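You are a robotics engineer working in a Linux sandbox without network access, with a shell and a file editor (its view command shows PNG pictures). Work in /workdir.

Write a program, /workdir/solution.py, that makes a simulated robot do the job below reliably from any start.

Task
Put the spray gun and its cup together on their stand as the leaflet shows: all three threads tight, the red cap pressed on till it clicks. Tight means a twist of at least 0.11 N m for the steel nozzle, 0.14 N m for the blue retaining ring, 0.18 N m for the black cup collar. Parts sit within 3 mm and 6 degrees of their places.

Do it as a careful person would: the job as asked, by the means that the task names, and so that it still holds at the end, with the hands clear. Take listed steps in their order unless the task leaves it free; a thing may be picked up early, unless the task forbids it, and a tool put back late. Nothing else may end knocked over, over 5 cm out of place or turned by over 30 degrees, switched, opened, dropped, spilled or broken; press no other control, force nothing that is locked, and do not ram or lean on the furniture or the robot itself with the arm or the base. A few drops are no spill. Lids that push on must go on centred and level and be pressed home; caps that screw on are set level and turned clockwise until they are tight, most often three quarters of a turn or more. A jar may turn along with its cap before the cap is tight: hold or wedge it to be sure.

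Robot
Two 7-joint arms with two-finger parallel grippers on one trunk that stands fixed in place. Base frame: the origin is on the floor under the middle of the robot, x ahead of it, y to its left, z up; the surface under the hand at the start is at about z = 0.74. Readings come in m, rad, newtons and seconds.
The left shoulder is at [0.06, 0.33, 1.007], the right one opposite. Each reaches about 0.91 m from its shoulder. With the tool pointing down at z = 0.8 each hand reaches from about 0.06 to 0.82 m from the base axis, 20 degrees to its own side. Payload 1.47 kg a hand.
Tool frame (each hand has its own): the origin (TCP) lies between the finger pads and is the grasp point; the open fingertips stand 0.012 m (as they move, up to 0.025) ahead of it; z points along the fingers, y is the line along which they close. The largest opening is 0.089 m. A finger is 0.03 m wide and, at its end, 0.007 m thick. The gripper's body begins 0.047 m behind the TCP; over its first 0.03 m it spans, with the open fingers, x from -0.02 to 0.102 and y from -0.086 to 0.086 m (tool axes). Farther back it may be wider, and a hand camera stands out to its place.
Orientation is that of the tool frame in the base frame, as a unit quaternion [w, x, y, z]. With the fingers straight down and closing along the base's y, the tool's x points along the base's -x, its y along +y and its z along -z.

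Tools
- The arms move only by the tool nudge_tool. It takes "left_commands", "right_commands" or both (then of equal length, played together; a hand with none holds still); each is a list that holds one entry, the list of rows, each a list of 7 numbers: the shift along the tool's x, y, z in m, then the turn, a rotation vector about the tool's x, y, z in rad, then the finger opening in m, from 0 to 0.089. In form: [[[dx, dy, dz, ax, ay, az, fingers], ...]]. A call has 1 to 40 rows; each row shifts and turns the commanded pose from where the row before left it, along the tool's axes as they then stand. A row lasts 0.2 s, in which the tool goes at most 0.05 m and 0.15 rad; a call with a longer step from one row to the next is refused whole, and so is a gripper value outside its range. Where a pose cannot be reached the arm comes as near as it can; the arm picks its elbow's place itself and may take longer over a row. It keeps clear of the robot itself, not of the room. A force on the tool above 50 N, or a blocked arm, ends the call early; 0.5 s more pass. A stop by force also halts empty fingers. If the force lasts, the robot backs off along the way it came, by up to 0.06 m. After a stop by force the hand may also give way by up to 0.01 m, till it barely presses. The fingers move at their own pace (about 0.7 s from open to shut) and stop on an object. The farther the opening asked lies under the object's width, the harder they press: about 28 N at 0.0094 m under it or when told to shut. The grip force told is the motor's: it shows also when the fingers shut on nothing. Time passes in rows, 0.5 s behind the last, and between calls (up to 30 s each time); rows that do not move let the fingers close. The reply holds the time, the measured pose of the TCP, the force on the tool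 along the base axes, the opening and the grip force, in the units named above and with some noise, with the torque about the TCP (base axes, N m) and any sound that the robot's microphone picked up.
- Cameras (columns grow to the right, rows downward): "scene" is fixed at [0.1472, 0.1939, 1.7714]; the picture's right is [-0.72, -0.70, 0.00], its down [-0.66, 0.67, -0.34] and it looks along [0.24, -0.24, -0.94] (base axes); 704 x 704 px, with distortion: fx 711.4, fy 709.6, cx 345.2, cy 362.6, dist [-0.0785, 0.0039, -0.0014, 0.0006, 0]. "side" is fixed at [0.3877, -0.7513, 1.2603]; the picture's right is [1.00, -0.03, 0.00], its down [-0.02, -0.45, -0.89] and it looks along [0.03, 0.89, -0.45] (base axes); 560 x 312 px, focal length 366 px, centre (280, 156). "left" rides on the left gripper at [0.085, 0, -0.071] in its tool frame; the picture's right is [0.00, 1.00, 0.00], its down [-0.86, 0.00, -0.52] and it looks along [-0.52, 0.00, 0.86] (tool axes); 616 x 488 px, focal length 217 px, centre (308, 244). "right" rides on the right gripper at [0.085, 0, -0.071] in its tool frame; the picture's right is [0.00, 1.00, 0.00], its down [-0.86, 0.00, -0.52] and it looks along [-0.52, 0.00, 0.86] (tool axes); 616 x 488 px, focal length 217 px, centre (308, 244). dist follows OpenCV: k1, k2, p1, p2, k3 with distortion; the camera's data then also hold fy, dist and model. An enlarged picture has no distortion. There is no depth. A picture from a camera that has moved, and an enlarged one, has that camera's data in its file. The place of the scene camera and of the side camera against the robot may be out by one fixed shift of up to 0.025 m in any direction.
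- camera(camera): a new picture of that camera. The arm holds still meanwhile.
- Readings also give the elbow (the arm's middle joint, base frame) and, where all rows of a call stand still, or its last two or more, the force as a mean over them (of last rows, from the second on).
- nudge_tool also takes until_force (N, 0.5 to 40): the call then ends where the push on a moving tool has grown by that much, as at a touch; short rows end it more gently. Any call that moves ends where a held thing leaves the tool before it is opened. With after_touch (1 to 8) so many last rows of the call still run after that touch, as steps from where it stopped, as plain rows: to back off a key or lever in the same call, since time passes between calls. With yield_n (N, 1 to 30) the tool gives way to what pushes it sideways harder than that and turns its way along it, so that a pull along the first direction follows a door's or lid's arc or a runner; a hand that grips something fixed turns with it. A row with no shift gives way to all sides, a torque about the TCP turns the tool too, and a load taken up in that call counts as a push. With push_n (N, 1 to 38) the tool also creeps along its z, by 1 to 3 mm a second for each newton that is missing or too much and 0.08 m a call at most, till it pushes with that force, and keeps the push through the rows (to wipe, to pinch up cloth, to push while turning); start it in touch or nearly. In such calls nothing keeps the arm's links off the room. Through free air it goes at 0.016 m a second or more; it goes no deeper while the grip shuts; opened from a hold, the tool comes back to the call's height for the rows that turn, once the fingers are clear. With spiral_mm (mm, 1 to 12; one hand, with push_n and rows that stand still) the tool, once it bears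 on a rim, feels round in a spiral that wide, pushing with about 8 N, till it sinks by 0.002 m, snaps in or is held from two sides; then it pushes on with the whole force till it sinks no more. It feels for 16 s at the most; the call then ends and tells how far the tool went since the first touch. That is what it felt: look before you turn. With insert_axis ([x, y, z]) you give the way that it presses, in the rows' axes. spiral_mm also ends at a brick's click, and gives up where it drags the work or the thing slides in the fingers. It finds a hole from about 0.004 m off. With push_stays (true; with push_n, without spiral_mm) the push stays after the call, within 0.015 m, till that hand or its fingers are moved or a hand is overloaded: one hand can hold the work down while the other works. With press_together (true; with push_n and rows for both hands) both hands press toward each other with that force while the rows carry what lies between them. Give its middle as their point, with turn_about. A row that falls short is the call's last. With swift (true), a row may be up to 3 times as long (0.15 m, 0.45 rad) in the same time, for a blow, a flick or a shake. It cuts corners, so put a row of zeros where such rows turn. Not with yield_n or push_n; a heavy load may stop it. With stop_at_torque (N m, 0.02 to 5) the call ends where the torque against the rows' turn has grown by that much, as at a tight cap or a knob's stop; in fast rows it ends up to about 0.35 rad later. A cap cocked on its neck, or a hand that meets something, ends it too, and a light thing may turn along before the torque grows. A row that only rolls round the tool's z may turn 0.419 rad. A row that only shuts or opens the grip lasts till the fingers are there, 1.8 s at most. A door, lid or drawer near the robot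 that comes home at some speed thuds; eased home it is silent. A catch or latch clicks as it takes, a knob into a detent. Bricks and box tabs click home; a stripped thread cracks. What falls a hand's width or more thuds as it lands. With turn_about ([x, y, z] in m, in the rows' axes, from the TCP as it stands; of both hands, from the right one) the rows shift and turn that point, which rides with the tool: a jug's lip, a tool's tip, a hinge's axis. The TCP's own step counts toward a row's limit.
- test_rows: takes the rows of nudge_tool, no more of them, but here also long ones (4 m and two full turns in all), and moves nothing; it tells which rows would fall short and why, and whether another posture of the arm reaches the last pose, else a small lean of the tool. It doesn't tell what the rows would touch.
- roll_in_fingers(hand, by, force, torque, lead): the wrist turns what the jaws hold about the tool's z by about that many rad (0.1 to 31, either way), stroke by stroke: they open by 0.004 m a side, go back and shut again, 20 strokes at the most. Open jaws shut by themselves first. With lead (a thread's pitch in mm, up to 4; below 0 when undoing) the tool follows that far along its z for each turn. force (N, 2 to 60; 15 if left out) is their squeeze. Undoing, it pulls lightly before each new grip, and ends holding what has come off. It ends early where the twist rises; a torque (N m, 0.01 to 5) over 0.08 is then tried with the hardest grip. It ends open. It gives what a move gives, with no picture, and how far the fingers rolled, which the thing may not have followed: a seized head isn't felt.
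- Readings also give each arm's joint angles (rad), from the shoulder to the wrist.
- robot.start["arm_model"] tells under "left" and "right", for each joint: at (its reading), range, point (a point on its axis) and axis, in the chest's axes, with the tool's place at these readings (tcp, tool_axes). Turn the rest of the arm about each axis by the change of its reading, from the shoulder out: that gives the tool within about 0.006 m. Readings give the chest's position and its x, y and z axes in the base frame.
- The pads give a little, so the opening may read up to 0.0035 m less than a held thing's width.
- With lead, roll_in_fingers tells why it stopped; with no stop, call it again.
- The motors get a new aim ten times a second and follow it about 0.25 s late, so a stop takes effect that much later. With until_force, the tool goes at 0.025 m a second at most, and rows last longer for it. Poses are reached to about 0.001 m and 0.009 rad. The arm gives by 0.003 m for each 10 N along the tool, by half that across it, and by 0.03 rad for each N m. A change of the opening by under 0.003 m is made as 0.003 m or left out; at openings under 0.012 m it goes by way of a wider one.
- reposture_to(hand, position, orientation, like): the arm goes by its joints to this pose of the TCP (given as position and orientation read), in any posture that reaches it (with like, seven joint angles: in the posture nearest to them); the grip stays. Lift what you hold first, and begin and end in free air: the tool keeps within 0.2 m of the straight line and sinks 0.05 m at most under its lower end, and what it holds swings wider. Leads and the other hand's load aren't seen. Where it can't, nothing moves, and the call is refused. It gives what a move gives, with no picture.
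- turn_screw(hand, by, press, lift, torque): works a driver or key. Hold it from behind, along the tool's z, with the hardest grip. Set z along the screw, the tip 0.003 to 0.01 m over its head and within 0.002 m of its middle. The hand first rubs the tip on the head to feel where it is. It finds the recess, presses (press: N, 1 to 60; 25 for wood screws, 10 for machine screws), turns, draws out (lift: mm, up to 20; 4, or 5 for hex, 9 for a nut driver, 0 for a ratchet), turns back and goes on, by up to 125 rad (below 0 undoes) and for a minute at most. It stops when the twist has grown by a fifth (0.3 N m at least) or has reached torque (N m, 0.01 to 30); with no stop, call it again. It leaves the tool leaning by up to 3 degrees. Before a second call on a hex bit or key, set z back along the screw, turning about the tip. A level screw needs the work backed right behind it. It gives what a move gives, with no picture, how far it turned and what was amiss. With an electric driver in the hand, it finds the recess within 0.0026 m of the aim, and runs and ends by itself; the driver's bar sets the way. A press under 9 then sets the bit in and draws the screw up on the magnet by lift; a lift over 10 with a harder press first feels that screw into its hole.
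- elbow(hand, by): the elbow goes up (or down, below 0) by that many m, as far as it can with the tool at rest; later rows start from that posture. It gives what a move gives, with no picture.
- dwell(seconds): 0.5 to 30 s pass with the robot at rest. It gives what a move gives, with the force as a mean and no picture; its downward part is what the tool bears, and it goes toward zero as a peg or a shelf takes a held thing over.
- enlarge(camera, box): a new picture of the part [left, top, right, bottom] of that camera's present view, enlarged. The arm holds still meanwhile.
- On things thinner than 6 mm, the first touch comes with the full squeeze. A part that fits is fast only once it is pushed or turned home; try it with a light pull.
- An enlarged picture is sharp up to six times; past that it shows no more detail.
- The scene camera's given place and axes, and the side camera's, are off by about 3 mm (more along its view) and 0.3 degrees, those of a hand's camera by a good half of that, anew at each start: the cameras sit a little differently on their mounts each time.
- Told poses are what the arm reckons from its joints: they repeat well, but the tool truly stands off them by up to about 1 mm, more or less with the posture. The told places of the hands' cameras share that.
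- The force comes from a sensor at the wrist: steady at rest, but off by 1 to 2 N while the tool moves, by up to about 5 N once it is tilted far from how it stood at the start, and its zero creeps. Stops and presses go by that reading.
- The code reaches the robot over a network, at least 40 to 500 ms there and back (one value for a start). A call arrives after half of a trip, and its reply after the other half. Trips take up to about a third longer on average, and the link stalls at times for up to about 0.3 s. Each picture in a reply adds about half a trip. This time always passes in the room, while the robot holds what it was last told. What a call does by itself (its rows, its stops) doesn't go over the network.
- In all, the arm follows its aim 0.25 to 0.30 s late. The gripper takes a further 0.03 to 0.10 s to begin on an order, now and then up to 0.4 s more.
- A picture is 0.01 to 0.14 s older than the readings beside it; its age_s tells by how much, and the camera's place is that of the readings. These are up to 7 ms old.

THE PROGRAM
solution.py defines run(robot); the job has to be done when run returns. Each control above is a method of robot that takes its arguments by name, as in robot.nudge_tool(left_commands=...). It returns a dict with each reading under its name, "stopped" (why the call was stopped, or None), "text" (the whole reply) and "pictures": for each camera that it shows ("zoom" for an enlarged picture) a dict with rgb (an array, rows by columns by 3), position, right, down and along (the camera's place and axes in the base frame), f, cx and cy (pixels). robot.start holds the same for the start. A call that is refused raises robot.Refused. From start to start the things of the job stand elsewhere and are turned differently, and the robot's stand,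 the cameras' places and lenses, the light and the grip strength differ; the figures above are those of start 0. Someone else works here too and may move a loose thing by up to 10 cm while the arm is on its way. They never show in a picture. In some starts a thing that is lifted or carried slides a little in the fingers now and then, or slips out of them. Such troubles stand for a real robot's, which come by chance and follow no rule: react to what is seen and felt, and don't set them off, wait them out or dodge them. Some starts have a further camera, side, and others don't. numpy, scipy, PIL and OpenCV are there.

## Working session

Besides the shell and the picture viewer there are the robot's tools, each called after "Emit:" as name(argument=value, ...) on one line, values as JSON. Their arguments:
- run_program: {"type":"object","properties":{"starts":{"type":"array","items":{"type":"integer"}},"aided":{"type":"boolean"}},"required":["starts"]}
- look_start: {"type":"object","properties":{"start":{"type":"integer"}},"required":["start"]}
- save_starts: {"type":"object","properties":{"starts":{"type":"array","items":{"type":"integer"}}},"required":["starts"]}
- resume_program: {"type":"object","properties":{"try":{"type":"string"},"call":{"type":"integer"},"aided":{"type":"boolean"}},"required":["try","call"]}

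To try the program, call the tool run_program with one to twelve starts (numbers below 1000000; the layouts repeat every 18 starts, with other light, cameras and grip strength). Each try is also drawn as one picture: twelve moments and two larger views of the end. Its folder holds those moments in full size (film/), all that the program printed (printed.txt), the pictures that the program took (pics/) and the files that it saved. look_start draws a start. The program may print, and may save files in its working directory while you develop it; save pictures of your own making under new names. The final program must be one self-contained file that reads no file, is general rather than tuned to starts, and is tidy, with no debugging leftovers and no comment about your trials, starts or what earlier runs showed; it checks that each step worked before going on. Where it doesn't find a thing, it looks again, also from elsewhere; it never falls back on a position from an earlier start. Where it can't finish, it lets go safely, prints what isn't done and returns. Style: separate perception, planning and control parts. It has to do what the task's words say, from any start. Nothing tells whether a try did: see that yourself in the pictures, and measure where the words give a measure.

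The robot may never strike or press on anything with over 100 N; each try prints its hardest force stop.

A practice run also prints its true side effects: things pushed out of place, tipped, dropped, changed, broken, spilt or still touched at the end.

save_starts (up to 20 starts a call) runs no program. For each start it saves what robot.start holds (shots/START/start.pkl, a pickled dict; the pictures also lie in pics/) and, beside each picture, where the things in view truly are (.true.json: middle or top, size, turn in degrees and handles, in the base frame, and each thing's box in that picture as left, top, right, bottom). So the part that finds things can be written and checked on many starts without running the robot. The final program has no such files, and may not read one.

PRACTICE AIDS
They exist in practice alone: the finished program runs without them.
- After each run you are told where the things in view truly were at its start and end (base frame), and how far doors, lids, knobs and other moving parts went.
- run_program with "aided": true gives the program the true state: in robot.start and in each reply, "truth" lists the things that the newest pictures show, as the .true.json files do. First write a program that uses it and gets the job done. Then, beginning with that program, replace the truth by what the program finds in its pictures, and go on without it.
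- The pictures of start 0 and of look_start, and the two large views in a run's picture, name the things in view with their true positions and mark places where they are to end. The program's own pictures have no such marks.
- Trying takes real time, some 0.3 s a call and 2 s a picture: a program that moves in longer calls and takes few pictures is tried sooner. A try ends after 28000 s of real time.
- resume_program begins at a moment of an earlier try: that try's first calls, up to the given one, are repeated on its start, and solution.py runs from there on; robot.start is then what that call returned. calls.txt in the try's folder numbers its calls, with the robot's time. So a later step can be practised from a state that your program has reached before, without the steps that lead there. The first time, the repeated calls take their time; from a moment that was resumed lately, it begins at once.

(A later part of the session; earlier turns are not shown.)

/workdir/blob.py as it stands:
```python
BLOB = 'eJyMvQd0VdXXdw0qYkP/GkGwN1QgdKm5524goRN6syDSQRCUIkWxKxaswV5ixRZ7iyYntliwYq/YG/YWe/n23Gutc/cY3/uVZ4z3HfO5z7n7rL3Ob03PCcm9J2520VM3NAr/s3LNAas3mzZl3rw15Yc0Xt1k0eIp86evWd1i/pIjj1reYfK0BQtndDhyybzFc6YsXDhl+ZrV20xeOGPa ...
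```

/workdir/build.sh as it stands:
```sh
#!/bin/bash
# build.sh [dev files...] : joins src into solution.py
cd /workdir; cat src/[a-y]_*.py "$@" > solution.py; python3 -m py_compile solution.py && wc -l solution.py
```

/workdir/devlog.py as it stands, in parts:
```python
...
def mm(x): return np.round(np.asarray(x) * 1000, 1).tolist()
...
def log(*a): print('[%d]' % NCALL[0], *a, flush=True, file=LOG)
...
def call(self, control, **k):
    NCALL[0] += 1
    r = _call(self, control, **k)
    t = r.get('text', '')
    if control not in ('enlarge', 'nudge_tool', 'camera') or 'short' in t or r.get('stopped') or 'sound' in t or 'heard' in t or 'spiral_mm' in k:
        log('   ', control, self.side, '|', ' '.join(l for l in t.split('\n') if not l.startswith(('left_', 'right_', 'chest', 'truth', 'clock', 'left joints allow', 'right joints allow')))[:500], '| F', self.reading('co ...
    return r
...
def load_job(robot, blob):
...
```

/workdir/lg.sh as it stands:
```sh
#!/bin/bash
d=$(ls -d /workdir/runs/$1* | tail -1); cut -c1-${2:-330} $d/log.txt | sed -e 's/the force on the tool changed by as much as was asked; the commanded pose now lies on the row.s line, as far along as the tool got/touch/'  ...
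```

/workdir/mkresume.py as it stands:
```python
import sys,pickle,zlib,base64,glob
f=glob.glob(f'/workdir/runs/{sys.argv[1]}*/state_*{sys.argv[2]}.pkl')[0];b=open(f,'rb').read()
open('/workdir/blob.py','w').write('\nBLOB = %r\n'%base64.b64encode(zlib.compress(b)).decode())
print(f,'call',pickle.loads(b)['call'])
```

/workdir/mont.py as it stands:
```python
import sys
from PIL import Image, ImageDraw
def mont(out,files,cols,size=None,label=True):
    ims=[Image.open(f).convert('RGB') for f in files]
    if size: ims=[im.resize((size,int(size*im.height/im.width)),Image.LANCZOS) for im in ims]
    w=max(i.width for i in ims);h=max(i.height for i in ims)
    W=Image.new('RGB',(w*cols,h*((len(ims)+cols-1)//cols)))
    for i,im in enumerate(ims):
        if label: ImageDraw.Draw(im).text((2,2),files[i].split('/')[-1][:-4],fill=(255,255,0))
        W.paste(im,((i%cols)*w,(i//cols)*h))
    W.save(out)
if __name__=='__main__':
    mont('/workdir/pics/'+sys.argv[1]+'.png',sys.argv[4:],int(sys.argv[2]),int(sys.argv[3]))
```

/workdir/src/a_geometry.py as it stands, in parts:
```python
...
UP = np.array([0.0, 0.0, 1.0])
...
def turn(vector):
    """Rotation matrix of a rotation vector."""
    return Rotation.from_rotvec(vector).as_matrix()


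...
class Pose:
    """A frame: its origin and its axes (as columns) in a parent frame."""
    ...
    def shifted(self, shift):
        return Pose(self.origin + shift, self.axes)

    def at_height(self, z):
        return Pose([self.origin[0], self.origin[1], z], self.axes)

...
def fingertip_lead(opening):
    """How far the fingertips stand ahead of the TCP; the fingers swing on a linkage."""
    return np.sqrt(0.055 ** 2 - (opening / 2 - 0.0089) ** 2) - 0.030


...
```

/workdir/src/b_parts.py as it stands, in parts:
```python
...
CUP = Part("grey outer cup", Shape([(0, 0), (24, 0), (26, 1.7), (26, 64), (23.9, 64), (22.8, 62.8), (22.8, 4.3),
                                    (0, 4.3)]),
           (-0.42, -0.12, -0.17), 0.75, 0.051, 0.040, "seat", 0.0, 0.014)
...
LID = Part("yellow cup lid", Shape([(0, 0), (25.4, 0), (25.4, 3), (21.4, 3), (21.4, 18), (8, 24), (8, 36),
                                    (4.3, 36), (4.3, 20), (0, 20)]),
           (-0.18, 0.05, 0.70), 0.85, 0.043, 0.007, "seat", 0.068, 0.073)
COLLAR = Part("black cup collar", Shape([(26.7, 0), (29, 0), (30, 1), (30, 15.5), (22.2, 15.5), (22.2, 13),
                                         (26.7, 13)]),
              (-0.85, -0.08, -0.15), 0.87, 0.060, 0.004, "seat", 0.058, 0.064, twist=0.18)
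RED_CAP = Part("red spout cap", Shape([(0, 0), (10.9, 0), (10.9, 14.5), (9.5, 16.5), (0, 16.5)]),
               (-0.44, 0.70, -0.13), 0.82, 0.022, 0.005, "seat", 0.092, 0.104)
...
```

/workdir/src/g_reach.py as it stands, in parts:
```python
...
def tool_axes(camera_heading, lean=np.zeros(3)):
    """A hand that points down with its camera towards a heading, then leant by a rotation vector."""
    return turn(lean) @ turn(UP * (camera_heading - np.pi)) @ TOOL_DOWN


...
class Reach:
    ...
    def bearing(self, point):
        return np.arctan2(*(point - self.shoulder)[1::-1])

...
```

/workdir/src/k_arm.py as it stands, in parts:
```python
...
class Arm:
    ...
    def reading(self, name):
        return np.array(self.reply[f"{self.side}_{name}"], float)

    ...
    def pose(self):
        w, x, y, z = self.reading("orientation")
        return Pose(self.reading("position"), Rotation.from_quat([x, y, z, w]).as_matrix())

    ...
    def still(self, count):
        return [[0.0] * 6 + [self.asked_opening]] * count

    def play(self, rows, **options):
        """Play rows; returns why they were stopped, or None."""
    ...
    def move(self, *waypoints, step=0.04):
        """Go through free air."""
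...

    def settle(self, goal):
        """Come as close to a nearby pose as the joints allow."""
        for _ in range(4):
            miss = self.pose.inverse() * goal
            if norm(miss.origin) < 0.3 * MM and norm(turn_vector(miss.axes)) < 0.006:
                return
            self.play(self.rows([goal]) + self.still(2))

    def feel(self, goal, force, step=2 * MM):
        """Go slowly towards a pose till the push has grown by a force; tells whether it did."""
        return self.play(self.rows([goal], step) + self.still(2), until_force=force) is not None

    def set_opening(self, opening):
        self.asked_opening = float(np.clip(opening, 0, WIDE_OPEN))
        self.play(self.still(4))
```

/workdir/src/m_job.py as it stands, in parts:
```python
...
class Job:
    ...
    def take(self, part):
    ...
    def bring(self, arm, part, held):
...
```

```bash
cd /workdir && ./lg.sh 019 200 | grep -v "stopped in row"
```

```text
[347] start roll 2.40 [0.1, 0.5, 58.6] F [-3.7  0.7  5.7] T [0.08 0.11 0.07] w 0.0601 g 22.0
[348]    truth [('cup', 0.748, -82.0, 1), ('lid', 0.816, 91.0, 1), ('collar', 0.805, 161.0, 1)] rel 243.0
[351] shut roll 0.51 [0.1, 0.0, 56.8] F [-0.3 -0.2  0.1] T [ 0.01 -0.03  0.01] w 0.0593 g 28.5
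[352] touch roll 0.51 [0.4, -0.2, 56.9] F [-0.7 -0.2  0.3] T [-0.01 -0.02  0.  ] w 0.0593 g 28.0
[353] pushed roll 0.51 [1.2, -1.0, 56.5] F [-4.5  0.4 10.1] T [-0.1   0.09  0.01] w 0.0593 g 27.5
[354] turn roll 0.58 [0.9, -1.2, 56.1] F [-5.8  0.7 12.4] T [-0.17  0.21  0.15] w 0.0593 g 26.9
[355] turn roll 0.66 [0.9, -1.0, 56.0] F [-5.2  0.2 12.1] T [-0.14  0.19  0.08] w 0.0593 g 27.4
[356]    truth [('cup', 0.748, -87.0, 0), ('lid', 0.816, 86.0, 0), ('collar', 0.805, 155.0, 0)] rel 242.0
[357] turn roll 0.74 [1.0, -0.9, 56.0] F [-4.1  0.5 10.9] T [-0.08  0.08  0.19] w 0.0593 g 27.4
[358] turn roll 0.82 [0.6, -1.0, 56.0] F [-5.7  0.3 12.1] T [-0.14  0.24  0.16] w 0.0588 g 26.9
[359]    truth [('cup', 0.748, -93.0, 0), ('lid', 0.816, 79.0, 0), ('collar', 0.805, 145.0, 0)] rel 238.0
[360] turn roll 0.90 [0.4, -0.7, 56.2] F [-5.1  0.4 12.1] T [0.   0.31 0.12] w 0.0588 g 27.3
[361] turn roll 0.98 [0.3, -0.7, 56.2] F [-6.8  0.3 13.2] T [0.04 0.29 0.1 ] w 0.0588 g 26.8
[362]    truth [('cup', 0.748, -102.0, 0), ('lid', 0.816, 70.0, 0), ('collar', 0.805, 136.0, 0)] rel 238.0
[366] shut roll 0.50 [0.1, 0.5, 59.1] F [-0.1 -0.3  0.1] T [ 0.01 -0.01  0.  ] w 0.0595 g 27.9
[367] touch roll 0.50 [1.1, -1.2, 55.5] F [-5.1  0.7 16.2] T [ 0.    0.13 -0.07] w 0.0595 g 27.6
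[368] pushed roll 0.50 [1.4, -1.5, 53.9] F [-4.9 -0.1 16.9] T [ 0.01  0.14 -0.06] w 0.0595 g 27.1
[369] turn roll 0.57 [1.9, -1.8, 51.9] F [-3.7 -0.4 13.9] T [-0.05  0.13  0.1 ] w 0.0588 g 26.4
[370] turn roll 0.65 [1.7, -1.6, 51.9] F [-6.5  0.  19.2] T [-0.05  0.2   0.17] w 0.0588 g 26.6
[371]    truth [('cup', 0.748, -105.0, 0), ('lid', 0.816, 67.0, 0), ('collar', 0.805, 133.0, 0)] rel 238.0
[372] turn roll 0.73 [1.7, -1.6, 51.8] F [-5.4 -0.2 17.3] T [-0.04  0.15  0.13] w 0.0588 g 26.1
[373] turn roll 0.81 [1.5, -1.6, 51.8] F [-5.9 -0.4 17.2] T [0.13 0.19 0.19] w 0.0588 g 26.2
[374]    truth [('cup', 0.748, -114.0, 0), ('lid', 0.816, 59.0, 0), ('collar', 0.805, 124.0, 0)] rel 238.0
[375] turn roll 0.89 [1.2, -1.8, 51.7] F [-7.2 -0.6 17.6] T [-0.02  0.15  0.26] w 0.0588 g 26.0
[376] turn roll 0.96 [0.6, -1.9, 51.5] F [-7.7 -0.7 17.6] T [0.02 0.19 0.21] w 0.0588 g 26.7
[377]    truth [('cup', 0.748, -121.0, 0), ('lid', 0.816, 51.0, 0), ('collar', 0.805, 115.0, 0)] rel 236.0
[381] shut roll 0.50 [-0.4, 0.8, 59.3] F [-0.2 -0.5  0. ] T [ 0.06 -0.02  0.01] w 0.0595 g 27.2
[382] touch roll 0.50 [0.9, -1.3, 55.3] F [-5.   0.7 15.9] T [ 0.01  0.12 -0.08] w 0.0593 g 26.6
[383] pushed roll 0.50 [2.0, -2.3, 47.1] F [-7.4  0.  23. ] T [0.   0.14 0.  ] w 0.0588 g 25.6
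[384] turn roll 0.57 [2.1, -2.2, 43.0] F [-4.  -0.9 18.3] T [0.1  0.1  0.16] w 0.0588 g 25.4
[385] turn roll 0.65 [2.2, -2.4, 39.2] F [-6.1 -0.7 19.2] T [0.   0.11 0.11] w 0.0588 g 25.5
[386]    truth [('cup', 0.748, -125.0, 0), ('lid', 0.816, 48.0, 0), ('collar', 0.805, 111.0, 0)] rel 236.0
[387] turn roll 0.73 [2.1, -2.6, 34.7] F [-4.3 -2.6 16.3] T [0.04 0.14 0.13] w 0.0585 g 25.3
[388] turn roll 0.81 [1.8, -2.4, 32.0] F [-6.8 -1.4 20.8] T [ 0.1  -0.03  0.16] w 0.0585 g 24.6
[389]    truth [('cup', 0.748, -134.0, 0), ('lid', 0.816, 39.0, 0), ('collar', 0.805, 102.0, 0)] rel 236.0
[390] turn roll 0.89 [1.6, -2.6, 32.0] F [-9.9 -1.4 25.2] T [0.08 0.02 0.42] w 0.0585 g 24.9
[391] turn roll 0.96 [1.2, -2.9, 31.8] F [-9.6 -1.  25. ] T [0.12 0.03 0.38] w 0.0585 g 24.8
[392]    truth [('cup', 0.748, -143.0, 0), ('lid', 0.816, 30.0, 0), ('collar', 0.805, 93.0, 0)] rel 236.0
```

```bash
cd /workdir
python3 - <<'EOF'
import pickle,numpy as np
np.set_printoptions(precision=3,suppress=True,linewidth=200)
s=pickle.load(open('/workdir/shots/0/start.pkl','rb'))
for side in ('left','right'):
    m=s['arm_model'][side]
    for k,v in m.items(): print(side,k,np.array(v).tolist())
EOF
cat > ex8.py <<'EOF'
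def run(robot):
    job, more = load_job(robot, BLOB)
    L, R = job.arms; held = Pose(*more['held']); part = COLLAR
    def st(arm, tag):
        log(tag, arm.side, 'roll %.2f' % arm.roll, mm(arm.pose.origin - job.homes[arm]['seat']), 'F', arm.reading('contact_force'), 'T', arm.reading('torque'), 'w %.4f g %.1f' % (arm.opening, arm.reading('finger_force')), 'J', arm.reading('joint angles'), 'E', arm.reading('elbow'))
    def tr(arm):
        arm.call('camera', camera='scene'); arm.call('camera', camera=arm.side); T = {t['name']: t for t in arm.reply['truth']}
        log('   truth', [(t['name'].split()[-1], t['foot_top_z'][0], t['yaw'], t['tilt']) for t in arm.reply['truth'] if t['name'] in (part.name, CUP.name, LID.name)])
    L.set_opening(0.075); L.move(L.pose.at_height(0.96)); st(L, 'up'); st(R, 'parked')
    for a in (L, R):
        a.call('elbow', hand=a.side, by=0.3); st(a, 'elbow')
    seat = job.homes[L]['seat']
    def holder(h, alpha, back):
        axes = tool_axes(h); axes = axes @ turn(np.array([0, 1, 0]) * np.radians(90 - alpha))
        return Pose(seat + UP * 0.035 - axes[:, 2] * (0.013 + back), axes)
    h = np.radians(-45)
    log(holder(h, 15, 0).axes)
    L.move(Pose(holder(h, 15, 0.06).at_height(1.0).origin, tool_axes(h))); st(L, 'over')
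    L.move(holder(h, 15, 0.06).at_height(0.95)); st(L, 'leant')
    L.move(holder(h, 15, 0.06)); st(L, 'down')
    L.feel(holder(h, 15, 0), 6, 0.005); st(L, 'in'); tr(L)
    L.set_opening(0.044); st(L, 'shut')
    seat = job.homes[R]['seat']; R.asked_opening = 0.07
    top = lambda hd, z: Pose(seat + UP * (z + 0.004 + fingertip_lead(0.06)), tool_axes(hd))
    R.move(top(h + 0.3, 0.2)); st(R, 'over')
    R.feel(top(h + 0.3, 0.0585), 6, 0.005); st(R, 'down'); st(L, ''); tr(R)
    R.set_opening(0); st(R, 'shut')
    for i in range(10):
        R.play([[0, 0, 0, 0, 0, 0.05, 0]] + R.still(1)); st(R, 'turn'); log('      L', L.call('dwell', seconds=0.5)['left_torque'], L.reply['right_torque'])
        if i % 2: tr(R)
        if abs(R.reading('torque')[2]) > 0.5: break
EOF
./build.sh devlog.py blob.py ex8.py
```

```text
left at [1.15803, -0.4407, -0.4482, 1.9422, -0.18588, 1.60169, -2.39965]
left range [[-3.05433, 3.05433], [-2.02458, 2.05949], [-3.05433, 3.05433], [-0.05236, 3.15905], [-3.05433, 3.05433], [-1.65806, 3.10669], [-3.05433, 3.05433]]
left point [[0.06, 0.33, 0.0], [0.06, 0.33, 0.0], [0.0099, 0.4445, 0.265], [0.0479, 0.4144, 0.2852], [0.3082, 0.1951, 0.3716], [0.3082, 0.1951, 0.3716], [0.3642, 0.1438, 0.2745]]
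left axis [[0.0, 0.0, -1.0], [0.916, 0.4011, 0.0], [0.1711, -0.3907, -0.9045], [0.6683, 0.7206, -0.1849], [-0.7367, 0.6755, -0.03], [0.6758, 0.737, -0.0001], [0.0007, -0.0005, 1.0]]
left slides [False, False, False, False, False, False, False]
left tcp [0.364, 0.1439, 0.1247]
left tool_axes [[-1.0, 0.0002, 0.0007], [0.0002, 1.0, 0.0005], [-0.0007, 0.0005, -1.0]]
right at [1.0273, -0.46775, -0.37437, 2.1122, -0.16685, 1.47061, -2.43508]
right range [[-3.05433, 3.05433], [-2.02458, 2.05949], [-3.05433, 3.05433], [-0.05236, 3.15905], [-3.05433, 3.05433], [-1.65806, 3.10669], [-3.05433, 3.05433]]
right point [[0.06, -0.33, 0.0], [0.06, -0.33, 0.0], [-0.0083, -0.4431, 0.2615], [0.0307, -0.4157, 0.2836], [0.304, -0.1991, 0.3252], [0.304, -0.1991, 0.3252], [0.3618, -0.1498, 0.2282]]
right axis [[0.0, 0.0, 1.0], [-0.8559, 0.5171, 0.0], [-0.2332, -0.3859, 0.8926], [-0.6278, 0.7607, 0.1649], [0.7566, 0.6462, -0.1004], [-0.6495, 0.7604, -0.0003], [-0.0001, -0.0005, -1.0]]
right slides [False, False, False, False, False, False, False]
right tcp [0.3617, -0.1499, 0.0784]
right tool_axes [[-1.0, -0.0004, 0.0001], [-0.0004, 1.0, -0.0005], [-0.0001, -0.0005, -1.0]]
1229 solution.py
```

Emit:
resume_program(try="018_start8", call=421, aided=true)

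```text
start 8: the program ran to its end; ended at 747 s after 36 calls; force stops 0; side effects: sg cup is still touched; sg collar is still touched; picture: runs/020_start8/film.png
truly, at the start (base frame, m): needle spring middle [0.465, 0.235, 0.752], turned 95.0 degrees; paint needle middle [0.407, 0.056, 0.775], turned -95.0 degrees; white gasket middle [0.402, 0.001, 0.757], turned -95.0 degrees; black baffle ring middle [0.353, -0.125, 0.744], turned 48.0 degrees; brass air cap middle [0.379, -0.191, 0.758], turned -32.0 degrees; grey outer cup middle [0.616, 0.116, 0.772], turned -15.0 degrees; white cup liner middle [0.617, 0.326, 0.769], turned 150.0 degrees; green strainer middle [0.385, 0.364, 0.751], turned 44.0 degrees; yellow cup lid middle [0.317, -0.014, 0.758], turned 165.0 degrees; steel nozzle middle [0.445, -0.096, 0.752], turned -111.0 degrees; blue retaining ring middle [0.618, 0.001, 0.753], turned -145.0 degrees; black cup collar middle [0.383, 0.216, 0.748], turned 163.0 degrees; red spout cap middle [0.462, 0.0, 0.748], turned -105.0 degrees; parts block middle [0.406, 0.051, 0.748], turned -95.0 degrees
truly, at the end (base frame, m): white gasket middle [0.52, 0.056, 0.867], turned -101.0 degrees; black baffle ring middle [0.52, 0.056, 0.873], turned 79.0 degrees; brass air cap middle [0.521, 0.055, 0.898], turned -90.0 degrees; grey outer cup middle [0.52, 0.16, 0.78], turned -83.0 degrees; yellow cup lid middle [0.52, 0.159, 0.834], turned 89.0 degrees; blue retaining ring middle [0.521, 0.057, 0.904], turned -136.0 degrees; black cup collar middle [0.52, 0.16, 0.814], turned 143.0 degrees; red spout cap middle [0.462, 0.0, 0.748], turned -105.0 degrees; parts block middle [0.406, 0.051, 0.748], turned -95.0 degrees; spray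 gun leaflet middle [0.786, 0.004, 0.873], turned -97.0 degrees; orange brush box middle [0.585, 0.475, 0.748], turned -6.0 degrees; white mailer right inner wall middle [0.437, 0.519, 0.741], turned to 0.0 degrees (shut 90.0, open 0.0); white mailer right wall top middle [0.437, 0.548, 0.741], turned to 0.0 degrees (shut 90.0, open 0.0); white mailer right back ear middle [0.516, 0.583, 0.741], turned to 0.0 degrees (shut 90.0, open 0.0); white mailer right outer wall middle [0.437, 0.577, 0.741], turned to -0.0 degrees (shut 90.0, open 0.0); white mailer right lid wing middle [0.598, 0.593, 0.741], turned to 0.0 degrees (shut 90.0, open 0.0)
truly, parts that move: white mailer right inner wall turns from 90 (shut) to 0 (open) degrees: 0 at the start, 0 to 0 on the way, 0 at the end; white mailer right back ear turns from 90 (shut) to 0 (open) degrees: 0 at the start, 0 to 0 on the way, 0 at the end; white mailer right outer wall turns from 90 (shut) to 0 (open) degrees: -0 at the start, -0 to -0 on the way, -0 at the end; white mailer right lid wing turns from 90 (shut) to 0 (open) degrees: 0 at the start, 0 to 0 on the way, 0 at the end; white mailer right wall top turns from 90 (shut) to 0 (open) degrees: 0 at the start, 0 to 0 on the way, 0 at the end
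```

```bash
cd /workdir && ./lg.sh 020 260 | grep -v "stopped in row"; tail -5 runs/020*/printed.txt
```

```text
[349] up left roll 2.40 [0.0, 1.0, 209.7] F [-0.3 -0.3 -0.1] T [ 0.02 -0.04  0.02] w 0.0751 g 0.1 J [ 0.8   0.08 -0.46  1.98  0.05  1.08  0.7 ] E [0.13 0.3  1.29]
[349] parked right roll 2.91 [-191.9, -579.5, 331.0] F [ 0.1  0.1 -0.6] T [-0.01  0.01 -0.01] w 0.0528 g 0.1 J [ 0.84 -0.99 -0.65  2.26 -0.54  1.74  0.43] E [-0.07 -0.52  1.2 ]
[350]     elbow left | left hand out of reach, approached as far as the arm can: row 1 | F [-0.2 -0.2 -0.1] T [ 0.02 -0.02  0.02]
[350] elbow left roll 2.40 [0.0, 1.0, 209.5] F [-0.2 -0.2 -0.1] T [ 0.02 -0.02  0.02] w 0.0751 g 0.0 J [ 0.8   0.09 -0.46  1.98  0.05  1.08  0.7 ] E [0.13 0.3  1.29]
[351]     elbow right | right hand out of reach, approached as far as the arm can: row 1 | F [ 0.1  0.4 -0.4] T [-0.05  0.   -0.01]
[351] elbow right roll 2.91 [-191.6, -579.3, 330.8] F [ 0.1  0.4 -0.4] T [-0.05  0.   -0.01] w 0.0528 g 0.1 J [-0.08 -0.68 -0.16  2.3  -0.1   1.51 -0.11] E [-0.09 -0.33  1.27]
[351] [[ 0.18 -0.71  0.68]
 [-0.18 -0.71 -0.68]
 [ 0.97  0.   -0.26]]
[352] over left roll 3.64 [-50.0, 48.9, 252.8] F [-0.2 -0.4  0. ] T [ 0.03 -0.03  0.02] w 0.0751 g 0.0 J [ 0.77 -0.17 -0.45  2.11 -0.09  1.19 -0.42] E [0.07 0.35 1.3 ]
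[353] leant left roll 3.65 [-49.6, 50.7, 201.9] F [-0.3  0.9 -1. ] T [-0.15 -0.11 -0.04] w 0.0751 g 0.1 J [ 1.41 -1.22 -1.59  2.98 -0.1  -0.43 -1.29] E [0.07 0.61 1.11]
[354] down left roll 3.64 [-48.7, 49.7, 53.4] F [-0.3  1.  -0.9] T [-0.15 -0.1  -0.05] w 0.0751 g 0.1 J [ 1.56 -1.57 -2.19  2.82 -0.39 -0.5  -1.66] E [0.1  0.62 0.98]
[355] in left roll 3.58 [-9.4, 9.2, 38.9] F [-0.4  0.7 -0.8] T [-0.13 -0.09 -0.01] w 0.0751 g 0.1 J [ 1.83 -1.66 -2.13  2.67 -0.33 -0.64 -1.65] E [0.18 0.6  0.96]
[357]    truth [('cup', 0.748, -82.0, 0), ('lid', 0.816, 91.0, 0), ('collar', 0.805, 161.0, 0)]
[358] shut left roll 3.58 [-9.5, 9.2, 39.0] F [-0.4  0.7  1.7] T [-0.13 -0.07 -0.01] w 0.0512 g 22.1 J [ 1.83 -1.66 -2.13  2.67 -0.33 -0.64 -1.65] E [0.18 0.6  0.95]
[359] over right roll 4.44 [0.4, -0.6, 224.9] F [ 0.   0.2 -0.4] T [-0.03 -0.03 -0.01] w 0.0699 g 0.0 J [ 0.61  0.85  0.46  0.84 -0.34  1.51  1.43] E [ 0.25 -0.17  1.17]
[360] down right roll 4.44 [0.8, -0.7, 83.4] F [ 0.2  0.2 -0.4] T [-0.04  0.   -0.01] w 0.0699 g 0.0 J [ 0.54  0.9   0.46  1.17 -0.39  1.15  1.49] E [ 0.27 -0.18  1.15]
[360]  left roll 3.58 [-9.5, 9.2, 39.0] F [-0.4  0.7  1.7] T [-0.13 -0.07 -0.01] w 0.0512 g 22.1 J [ 1.83 -1.66 -2.13  2.67 -0.33 -0.64 -1.65] E [0.18 0.6  0.95]
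[362]    truth [('cup', 0.748, -82.0, 0), ('lid', 0.816, 90.0, 0), ('collar', 0.805, 161.0, 0)]
[363] shut right roll 4.44 [0.7, -0.8, 83.7] F [ 0.7  0.7 -0.4] T [ 0.09  0.   -0.05] w 0.0593 g 27.4 J [ 0.54  0.9   0.46  1.17 -0.39  1.15  1.49] E [ 0.27 -0.18  1.15]
[364] turn right roll 4.49 [0.6, -0.8, 83.7] F [-0.2  0.5 -0.2] T [-0.24 -0.02  0.21] w 0.0593 g 27.4 J [ 0.55  0.9   0.45  1.17 -0.38  1.15  1.52] E [ 0.27 -0.18  1.15]
[365]     dwell left |  | F [-0.5  1.3  2.1] T [ 0.03  0.01 -0.17]
[365]       L [0.03, 0.01, -0.17] [-0.26, 0.0, 0.11]
[366] turn right roll 4.54 [0.4, -0.9, 83.7] F [-0.1 -0.2  0.2] T [-0.25  0.01  0.26] w 0.0593 g 27.0 J [ 0.55  0.9   0.44  1.17 -0.37  1.15  1.57] E [ 0.27 -0.18  1.15]
[367]     dwell left |  | F [-0.1  0.9  3. ] T [-0.27 -0.18 -0.24]
[367]       L [-0.27, -0.18, -0.24] [0.13, 0.01, 0.24]
[369]    truth [('cup', 0.748, -82.0, 0), ('lid', 0.816, 90.0, 0), ('collar', 0.805, 156.0, 0)]
[370] turn right roll 4.58 [0.4, -1.0, 83.7] F [-0.5 -0.8  0.8] T [-0.18  0.01  0.14] w 0.0593 g 27.3 J [ 0.56  0.89  0.43  1.18 -0.36  1.15  1.61] E [ 0.27 -0.18  1.15]
[371]     dwell left |  | F [-0.5  1.9  1.9] T [-0.2   0.07 -0.24]
[371]       L [-0.2, 0.07, -0.24] [-0.12, 0.0, 0.19]
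[372] turn right roll 4.63 [0.7, -0.8, 83.7] F [-1.8 -1.4 -0.1] T [0.11 0.05 0.28] w 0.0593 g 27.0 J [ 0.56  0.9   0.42  1.17 -0.35  1.15  1.66] E [ 0.27 -0.17  1.15]
[373]     dwell left |  | F [0.4 1.3 3.1] T [-0.24 -0.13 -0.32]
[373]       L [-0.24, -0.13, -0.32] [0.16, 0.0, 0.33]
[375]    truth [('cup', 0.748, -83.0, 0), ('lid', 0.816, 90.0, 0), ('collar', 0.805, 151.0, 0)]
[376] turn right roll 4.68 [0.4, -1.0, 83.7] F [ 0.1 -0.8 -0.3] T [0.09 0.04 0.38] w 0.0593 g 27.3 J [ 0.56  0.89  0.41  1.18 -0.35  1.14  1.7 ] E [ 0.27 -0.17  1.15]
[377]     dwell left |  | F [-0.2  2.3  2.3] T [-0.03  0.01 -0.41]
[377]       L [-0.03, 0.01, -0.41] [-0.21, 0.03, 0.35]
[378] turn right roll 4.73 [0.6, -0.8, 83.7] F [-1.2 -0.7 -0.6] T [-0.06 -0.01  0.49] w 0.0593 g 27.3 J [ 0.57  0.89  0.4   1.17 -0.34  1.14  1.75] E [ 0.27 -0.17  1.15]
[379]     dwell left |  | F [0.6 1.5 2.5] T [-0.4  -0.07 -0.31]
[379]       L [-0.4, -0.07, -0.31] [0.17, 0.0, 0.29]
[381]    truth [('cup', 0.748, -83.0, 0), ('lid', 0.816, 90.0, 0), ('collar', 0.805, 146.0, 0)]
[382] turn right roll 4.78 [0.3, -1.1, 83.7] F [ 0.2  0.2 -0.3] T [ 0.08 -0.03  0.52] w 0.0593 g 27.1 J [ 0.58  0.89  0.39  1.18 -0.33  1.14  1.8 ] E [ 0.26 -0.17  1.15]
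[383]     dwell left |  | F [0.1 2.3 2.5] T [-0.04  0.03 -0.51]
[383]       L [-0.04, 0.03, -0.51] [-0.21, -0.02, 0.46]
```

```bash
cd /workdir && ls runs/020_start8/pics | tail -8; ls runs/020_start8/film | tail -5; python3 mont.py a 2 620 $(ls runs/020_start8/pics/*scene.png | tail -1) $(ls runs/020_start8/pics/*right.png | tail -1)
```

```text
500_scene.json
500_scene.png
501_right.json
501_right.png
506_scene.json
506_scene.png
507_right.json
507_right.png
07_739s.png
08_739s.png
09_744s.png
10_744s.png
11_747s.png
```

View /workdir/runs/020_start8/film.png

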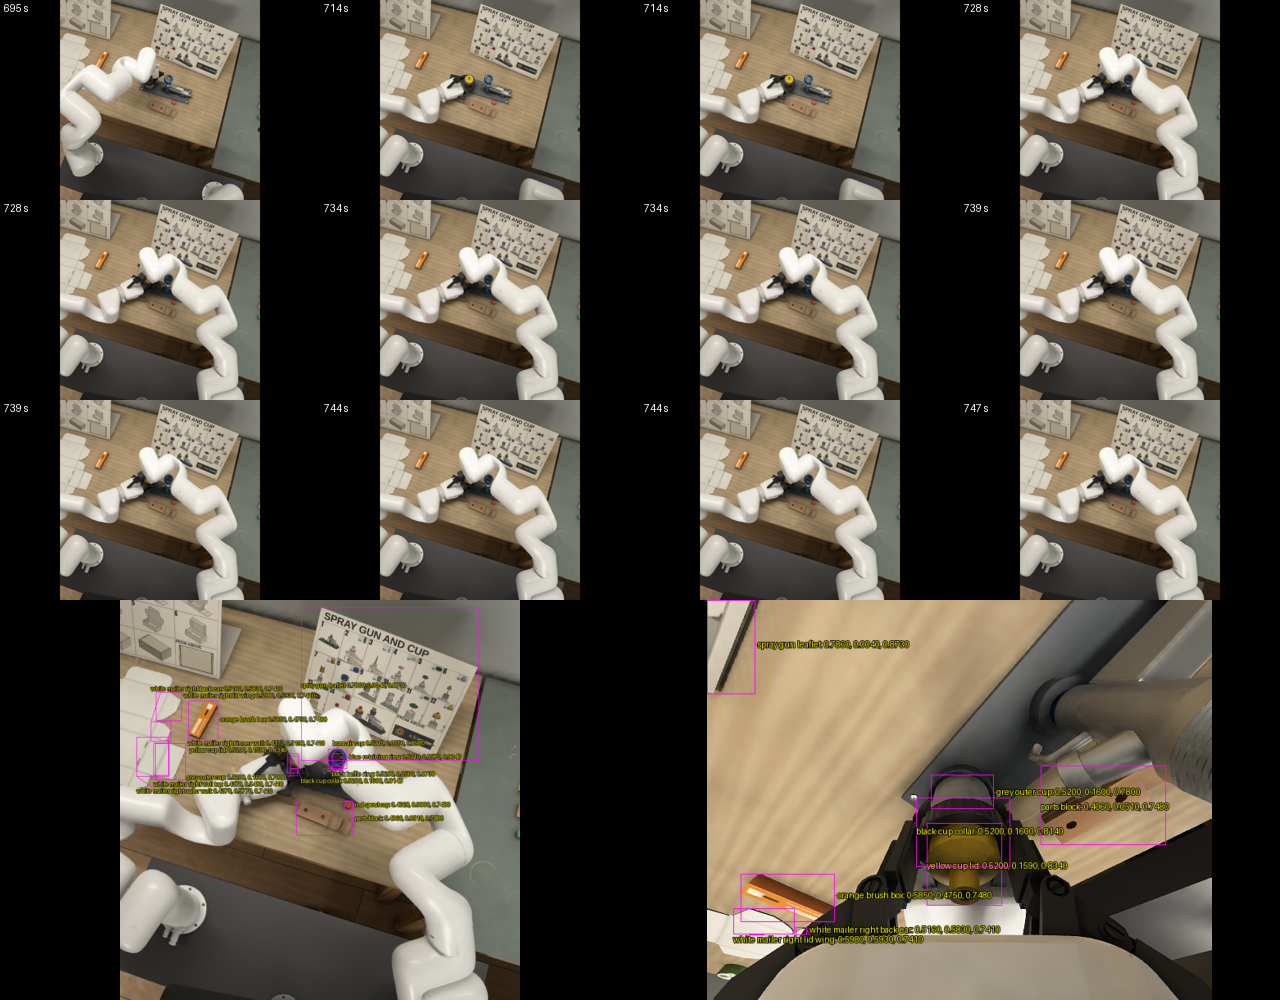

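```bash
cd /workdir
cat > ex8.py <<'EOF'
def run(robot):
    job, more = load_job(robot, BLOB)
    part = RED_CAP
    arm, held = job.take(part); home = job.homes[arm]['seat']
    def st(tag):
        log(tag, arm.side, 'roll %.2f' % arm.roll, mm((arm.pose * held).origin - home), 'F', arm.reading('contact_force'), 'T', arm.reading('torque'), 'w %.4f g %.1f' % (arm.opening, arm.reading('finger_force')), 'J', arm.reading('joint angles'), 'E', arm.reading('elbow'))
    def tr():
        arm.call('camera', camera=arm.side); log('   truth', [(t['name'].split()[-1], t['centre'], t['foot_top_z'][0], t['yaw'], t['tilt']) for t in arm.reply['truth'] if t['name'] in (part.name, LID.name)])
    st('taken'); arm.call('elbow', hand=arm.side, by=0.3); st('elbow')
    tool = job.bring(arm, part, held); st('hover')
    arm.feel(tool(0.085), 5); st('touch'); tr()
    arm.set_opening(0)
    for i in range(14):
        arm.play([[0, 0, 0.001, 0, 0, 0, 0]] + arm.still(3)); st('press')
        if 'click' in arm.reply['text']: log(arm.reply['text'][-300:], {k: v for k, v in arm.reply.items() if 'sound' in k}); tr(); break
        if arm.lift_force > 15: break
    z = arm.pose.origin[2]
    arm.set_opening(0.035); arm.move(arm.pose.shifted(UP * 0.03)); tr(); arm.set_opening(0)
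    top = lambda h: Pose(home + UP * (h + fingertip_lead(0)), arm.pose.axes)
    arm.move(top(0.125)); arm.feel(top(0.1), 4); log('tips at', mm(arm.pose.origin - home - UP * fingertip_lead(0))); tr()
    for i in range(16):
        arm.play([[0, 0, 0.001, 0, 0, 0, 0]] + arm.still(3)); log('tips at', mm(arm.pose.origin - home - UP * fingertip_lead(0)), arm.reading('contact_force'))
        if 'click' in arm.reply['text']: log(arm.reply['text'][-300:], {k: v for k, v in arm.reply.items() if 'sound' in k}); tr()
        if arm.lift_force > 32: break
    tr()
EOF
python3 mkresume.py 014 red_spout_cap && ./build.sh devlog.py blob.py ex8.py
```

```text
/workdir/runs/014_start8/state_red_spout_cap.pkl call 410
1223 solution.py
```

Emit:
resume_program(try="014_start8", call=410, aided=true)

```text
start 8: the program crashed; ended at 720 s after 18 calls; force stops 0; side effects: sg stopper is still touched; picture: runs/021_start8/film.png
truly, at the start (base frame, m): needle spring middle [0.465, 0.235, 0.752], turned 95.0 degrees; paint needle middle [0.407, 0.056, 0.775], turned -95.0 degrees; white gasket middle [0.402, 0.001, 0.757], turned -95.0 degrees; black baffle ring middle [0.353, -0.125, 0.744], turned 48.0 degrees; brass air cap middle [0.379, -0.191, 0.758], turned -32.0 degrees; grey outer cup middle [0.616, 0.116, 0.772], turned -15.0 degrees; white cup liner middle [0.617, 0.326, 0.769], turned 150.0 degrees; green strainer middle [0.385, 0.364, 0.751], turned 44.0 degrees; yellow cup lid middle [0.317, -0.014, 0.758], turned 165.0 degrees; steel nozzle middle [0.445, -0.096, 0.752], turned -111.0 degrees; blue retaining ring middle [0.618, 0.001, 0.753], turned -145.0 degrees; black cup collar middle [0.383, 0.216, 0.748], turned 163.0 degrees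; red spout cap middle [0.462, 0.0, 0.748], turned -105.0 degrees; parts block middle [0.406, 0.051, 0.748], turned -95.0 degrees
truly, at the end (base frame, m): white gasket middle [0.52, 0.056, 0.867], turned -101.0 degrees; black baffle ring middle [0.52, 0.056, 0.873], turned 79.0 degrees; brass air cap middle [0.521, 0.055, 0.898], turned -90.0 degrees; grey outer cup middle [0.52, 0.16, 0.78], turned 132.0 degrees; white cup liner middle [0.52, 0.16, 0.785], turned -87.0 degrees; green strainer middle [0.521, 0.16, 0.819], turned 165.0 degrees; yellow cup lid middle [0.52, 0.16, 0.834], turned -54.0 degrees; blue retaining ring middle [0.521, 0.057, 0.904], turned -136.0 degrees; black cup collar middle [0.52, 0.16, 0.814], turned 23.0 degrees; red spout cap middle [0.496, 0.088, 0.939], turned -101.0 degrees; parts block middle [0.406, 0.051, 0.748], turned -95.0 degrees; spray gun leaflet middle [0.786, 0.004, 0.873], turned -97.0 degrees; white mailer right inner wall middle [0.437, 0.519, 0.741], turned to 0.0 degrees (shut 90.0, open 0.0); white mailer right front ear middle [0.358, 0.583, 0.741], turned to -0.0 degrees (shut 90.0, open 0.0); white mailer right wall top middle [0.437, 0.548, 0.741], turned to 0.0 degrees (shut 90.0, open 0.0); white mailer right outer wall middle [0.437, 0.577, 0.741], turned to -0.0 degrees (shut 90.0, open 0.0)
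truly, parts that move: white mailer right inner wall turns from 90 (shut) to 0 (open) degrees: 0 at the start, 0 to 0 on the way, 0 at the end; white mailer right wall top turns from 90 (shut) to 0 (open) degrees: 0 at the start, 0 to 0 on the way, 0 at the end; white mailer right front ear turns from 90 (shut) to 0 (open) degrees: -0 at the start, -0 to -0 on the way, -0 at the end; white mailer right outer wall turns from 90 (shut) to 0 (open) degrees: -0 at the start, -0 to -0 on the way, -0 at the end; white mailer right back ear turns from 90 (shut) to 0 (open) degrees: 0 at the start, 0 to 0 on the way, 0 at the end
Traceback (most recent call last):
  File "solution.py", line 1208, in run
    tool = job.bring(arm, part, held); st('hover')
  File "solution.py", line 1134, in bring
    self.cross(arm, tool(top + 0.010), held.origin[2])
    ~~~~~~~~~~^^^^^^^^^^^^^^^^^^^^^^^^^^^^^^^^^^^^^^^^
  File "solution.py", line 1053, in cross
    arm.move(*way, goal)
    ~~~~~~~~^^^^^^^^^^^^
  File "solution.py", line 1005, in move
    raise Trouble(f"the {self.side} arm fell short by {norm(miss.origin):.3f} m")
<run_path>.Trouble: the right arm fell short by 0.101 m
```

```bash
cd /workdir && ./lg.sh 021 400 | grep -v "stopped in row"; tail -5 runs/021*/printed.txt
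```

```text
[410] plan red spout cap [462.1, -0.2, 740.0] right roll 0.6 lean 0 aside -5 room 4
[413]   measure red spout cap v413 ([462.7, -0.1, 740.0], 'shift', [0.6, 0.1, 0.0], 0.91)
[415]   measure red spout cap v415 ([462.7, -0.1, 740.0], 'shift', [-0.0, 0.0, 0.0], 0.9)
[424] taken right roll 0.63 [-58.8, -160.3, 183.7] F [ 0.2  0.1 -0.6] T [-0.02  0.01 -0.02] w 0.0221 g 16.6 J [ 2.65 -0.89 -1.51  1.8  -0.9   1.47 -1.9 ] E [ 0.28 -0.39  1.19]
[425]     elbow right | right hand out of reach, approached as far as the arm can: row 1 | F [-0.3  0.6 -0.5] T [-0.09 -0.05 -0.02]
[425] elbow right roll 0.64 [-58.2, -160.0, 183.9] F [-0.3  0.6 -0.5] T [-0.09 -0.05 -0.02] w 0.0221 g 15.8 J [ 2.82 -0.33 -2.01  1.85 -0.32  1.16 -2.28] E [ 0.18 -0.32  1.28]
[426]     right | right hand out of reach, approached as far as the arm can: row 3 (row 3: joint 1 at its end (1 is at the shoulder); short by 0.008 m and 0.0 rad) | F [-0.4  0.6 -0.7] T [-0.09 -0.06 -0.02]
[427]     right | right hand out of reach, approached as far as the arm can: row 1 (row 1: joint 1 at its end (1 is at the shoulder); short by 0.033 m and 0.017 rad) | F [-0.1  0.2 -0.5] T [-0.03 -0.04 -0.02]
[428]     right | right hand out of reach, approached as far as the arm can: row 1 (row 1: joint 1 at its end (1 is at the shoulder); short by 0.033 m and 0.017 rad) | F [-0.1  0.2 -0.6] T [-0.04 -0.04 -0.02]
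    arm.move(*way, goal)
    ~~~~~~~~^^^^^^^^^^^^
  File "solution.py", line 1005, in move
    raise Trouble(f"the {self.side} arm fell short by {norm(miss.origin):.3f} m")
<run_path>.Trouble: the right arm fell short by 0.101 m
```

```bash
cd /workdir && python3 - <<'EOF'
import re
p='src/k_arm.py'; s=open(p).read()
s=s.replace('''    def settle(self, goal):''','''    def reposture(self):
        """Bring the joints, which drift as the wrist rolls, back to their plain posture. Needs room all round."""
        joints, mirror = self.reading("joint angles"), 1 if self.side == "right" else -1
        like = [mirror * self.reach.bearing(self.pose.origin), joints[1] * np.cos(joints[2]), 0, joints[3], 0,
                joints[5], mirror * (self.roll - np.pi)]
        self.call("reposture_to", hand=self.side, position=self.pose.origin.tolist(),
                  orientation=self.reading("orientation").tolist(), like=[float(angle) for angle in like])

    def settle(self, goal):''')
open(p,'w').write(s)
p='ex8.py'; s=open(p).read()
s=s.replace("arm.call('elbow', hand=arm.side, by=0.3); st('elbow')","arm.move(arm.pose.at_height(1.03)); st('up'); arm.reposture(); st('reposture')")
open(p,'w').write(s)
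EOF
./build.sh devlog.py blob.py ex8.py
```

```text
1231 solution.py
```

Emit:
resume_program(try="014_start8", call=410, aided=true)

```text
start 8: the program crashed; ended at 717 s after 16 calls; force stops 0; side effects: sg stopper is still touched; picture: runs/022_start8/film.png
truly, at the start (base frame, m): needle spring middle [0.465, 0.235, 0.752], turned 95.0 degrees; paint needle middle [0.407, 0.056, 0.775], turned -95.0 degrees; white gasket middle [0.402, 0.001, 0.757], turned -95.0 degrees; black baffle ring middle [0.353, -0.125, 0.744], turned 48.0 degrees; brass air cap middle [0.379, -0.191, 0.758], turned -32.0 degrees; grey outer cup middle [0.616, 0.116, 0.772], turned -15.0 degrees; white cup liner middle [0.617, 0.326, 0.769], turned 150.0 degrees; green strainer middle [0.385, 0.364, 0.751], turned 44.0 degrees; yellow cup lid middle [0.317, -0.014, 0.758], turned 165.0 degrees; steel nozzle middle [0.445, -0.096, 0.752], turned -111.0 degrees; blue retaining ring middle [0.618, 0.001, 0.753], turned -145.0 degrees; black cup collar middle [0.383, 0.216, 0.748], turned 163.0 degrees; red spout cap middle [0.462, 0.0, 0.748], turned -105.0 degrees; parts block middle [0.406, 0.051, 0.748], turned -95.0 degrees
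truly, at the end (base frame, m): black baffle ring middle [0.52, 0.056, 0.873], turned 79.0 degrees; brass air cap middle [0.521, 0.055, 0.898], turned -90.0 degrees; grey outer cup middle [0.52, 0.16, 0.78], turned 132.0 degrees; yellow cup lid middle [0.52, 0.16, 0.834], turned -54.0 degrees; blue retaining ring middle [0.521, 0.057, 0.904], turned -136.0 degrees; black cup collar middle [0.52, 0.16, 0.814], turned 23.0 degrees; red spout cap middle [0.464, 0.001, 1.008], turned -105.0 degrees; parts block middle [0.406, 0.051, 0.748], turned -95.0 degrees; white mailer right inner wall middle [0.437, 0.519, 0.741], turned to 0.0 degrees (shut 90.0, open 0.0); white mailer right front ear middle [0.358, 0.583, 0.741], turned to -0.0 degrees (shut 90.0, open 0.0); white mailer right wall top middle [0.437, 0.548, 0.741], turned to 0.0 degrees (shut 90.0, open 0.0); spray gun leaflet middle [0.786, 0.004, 0.873], turned -97.0 degrees; white mailer right outer wall middle [0.437, 0.577, 0.741], turned to -0.0 degrees (shut 90.0, open 0.0); white mailer right back ear middle [0.516, 0.583, 0.741], turned to 0.0 degrees (shut 90.0, open 0.0); orange brush box middle [0.585, 0.475, 0.748], turned -6.0 degrees; white mailer front wall middle [0.357, 0.69, 0.741], turned to 0.0 degrees (shut 90.0, open 0.0)
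truly, parts that move: white mailer right back ear turns from 90 (shut) to 0 (open) degrees: 0 at the start, 0 to 0 on the way, 0 at the end; white mailer right front ear turns from 90 (shut) to 0 (open) degrees: -0 at the start, -0 to -0 on the way, -0 at the end; white mailer front wall turns from 90 (shut) to 0 (open) degrees: 0 at the start, 0 to 0 on the way, 0 at the end; white mailer right inner wall turns from 90 (shut) to 0 (open) degrees: 0 at the start, 0 to 0 on the way, 0 at the end; white mailer right wall top turns from 90 (shut) to 0 (open) degrees: 0 at the start, 0 to 0 on the way, 0 at the end; white mailer right outer wall turns from 90 (shut) to 0 (open) degrees: -0 at the start, -0 to -0 on the way, -0 at the end
Traceback (most recent call last):
  File "solution.py", line 1215, in run
    st('taken'); arm.move(arm.pose.at_height(1.03)); st('up'); arm.reposture(); st('reposture')
                                                               ~~~~~~~~~~~~~^^
  File "solution.py", line 1012, in reposture
    self.call("reposture_to", hand=self.side, position=self.pose.origin.tolist(),
    ~~~~~~~~~^^^^^^^^^^^^^^^^^^^^^^^^^^^^^^^^^^^^^^^^^^^^^^^^^^^^^^^^^^^^^^^^^^^^
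  File "solution.py", line 1159, in call
    r = _call(self, control, **k)
  File "solution.py", line 915, in call
    reply = getattr(self.robot, control)(**arguments)
Refused: it found no way there; nothing moved
```

```bash
cd /workdir && ./lg.sh 022 400 | grep -v "stopped in row" | sed -e 's/ J \[.*//' | tail -42;  ./lg.sh 022 400 | grep -E "up right|repost|hover"
```

```text
[410] plan red spout cap [462.1, -0.2, 740.0] right roll 0.6 lean 0 aside -5 room 4
[413]   measure red spout cap v413 ([462.9, -0.2, 740.0], 'shift', [0.8, -0.0, 0.0], 0.91)
[415]   measure red spout cap v415 ([462.9, -0.2, 740.0], 'shift', [-0.0, 0.1, 0.0], 0.72)
[424] taken right roll 0.63 [-56.4, -159.2, 183.3] F [ 0.   0.2 -0.5] T [-0.04 -0.02 -0.01] w 0.0221 g 16.2
[425] up right roll 0.63 [-56.1, -158.8, 251.7] F [ 0.1  0.4 -0.5] T [-0.07 -0.02 -0.02] w 0.0221 g 16.2
[425] up right roll 0.63 [-56.1, -158.8, 251.7] F [ 0.1  0.4 -0.5] T [-0.07 -0.02 -0.02] w 0.0221 g 16.2 J [ 2.69 -0.82 -1.46  1.64 -0.81  1.61 -1.96] E [ 0.27 -0.38  1.21]
```

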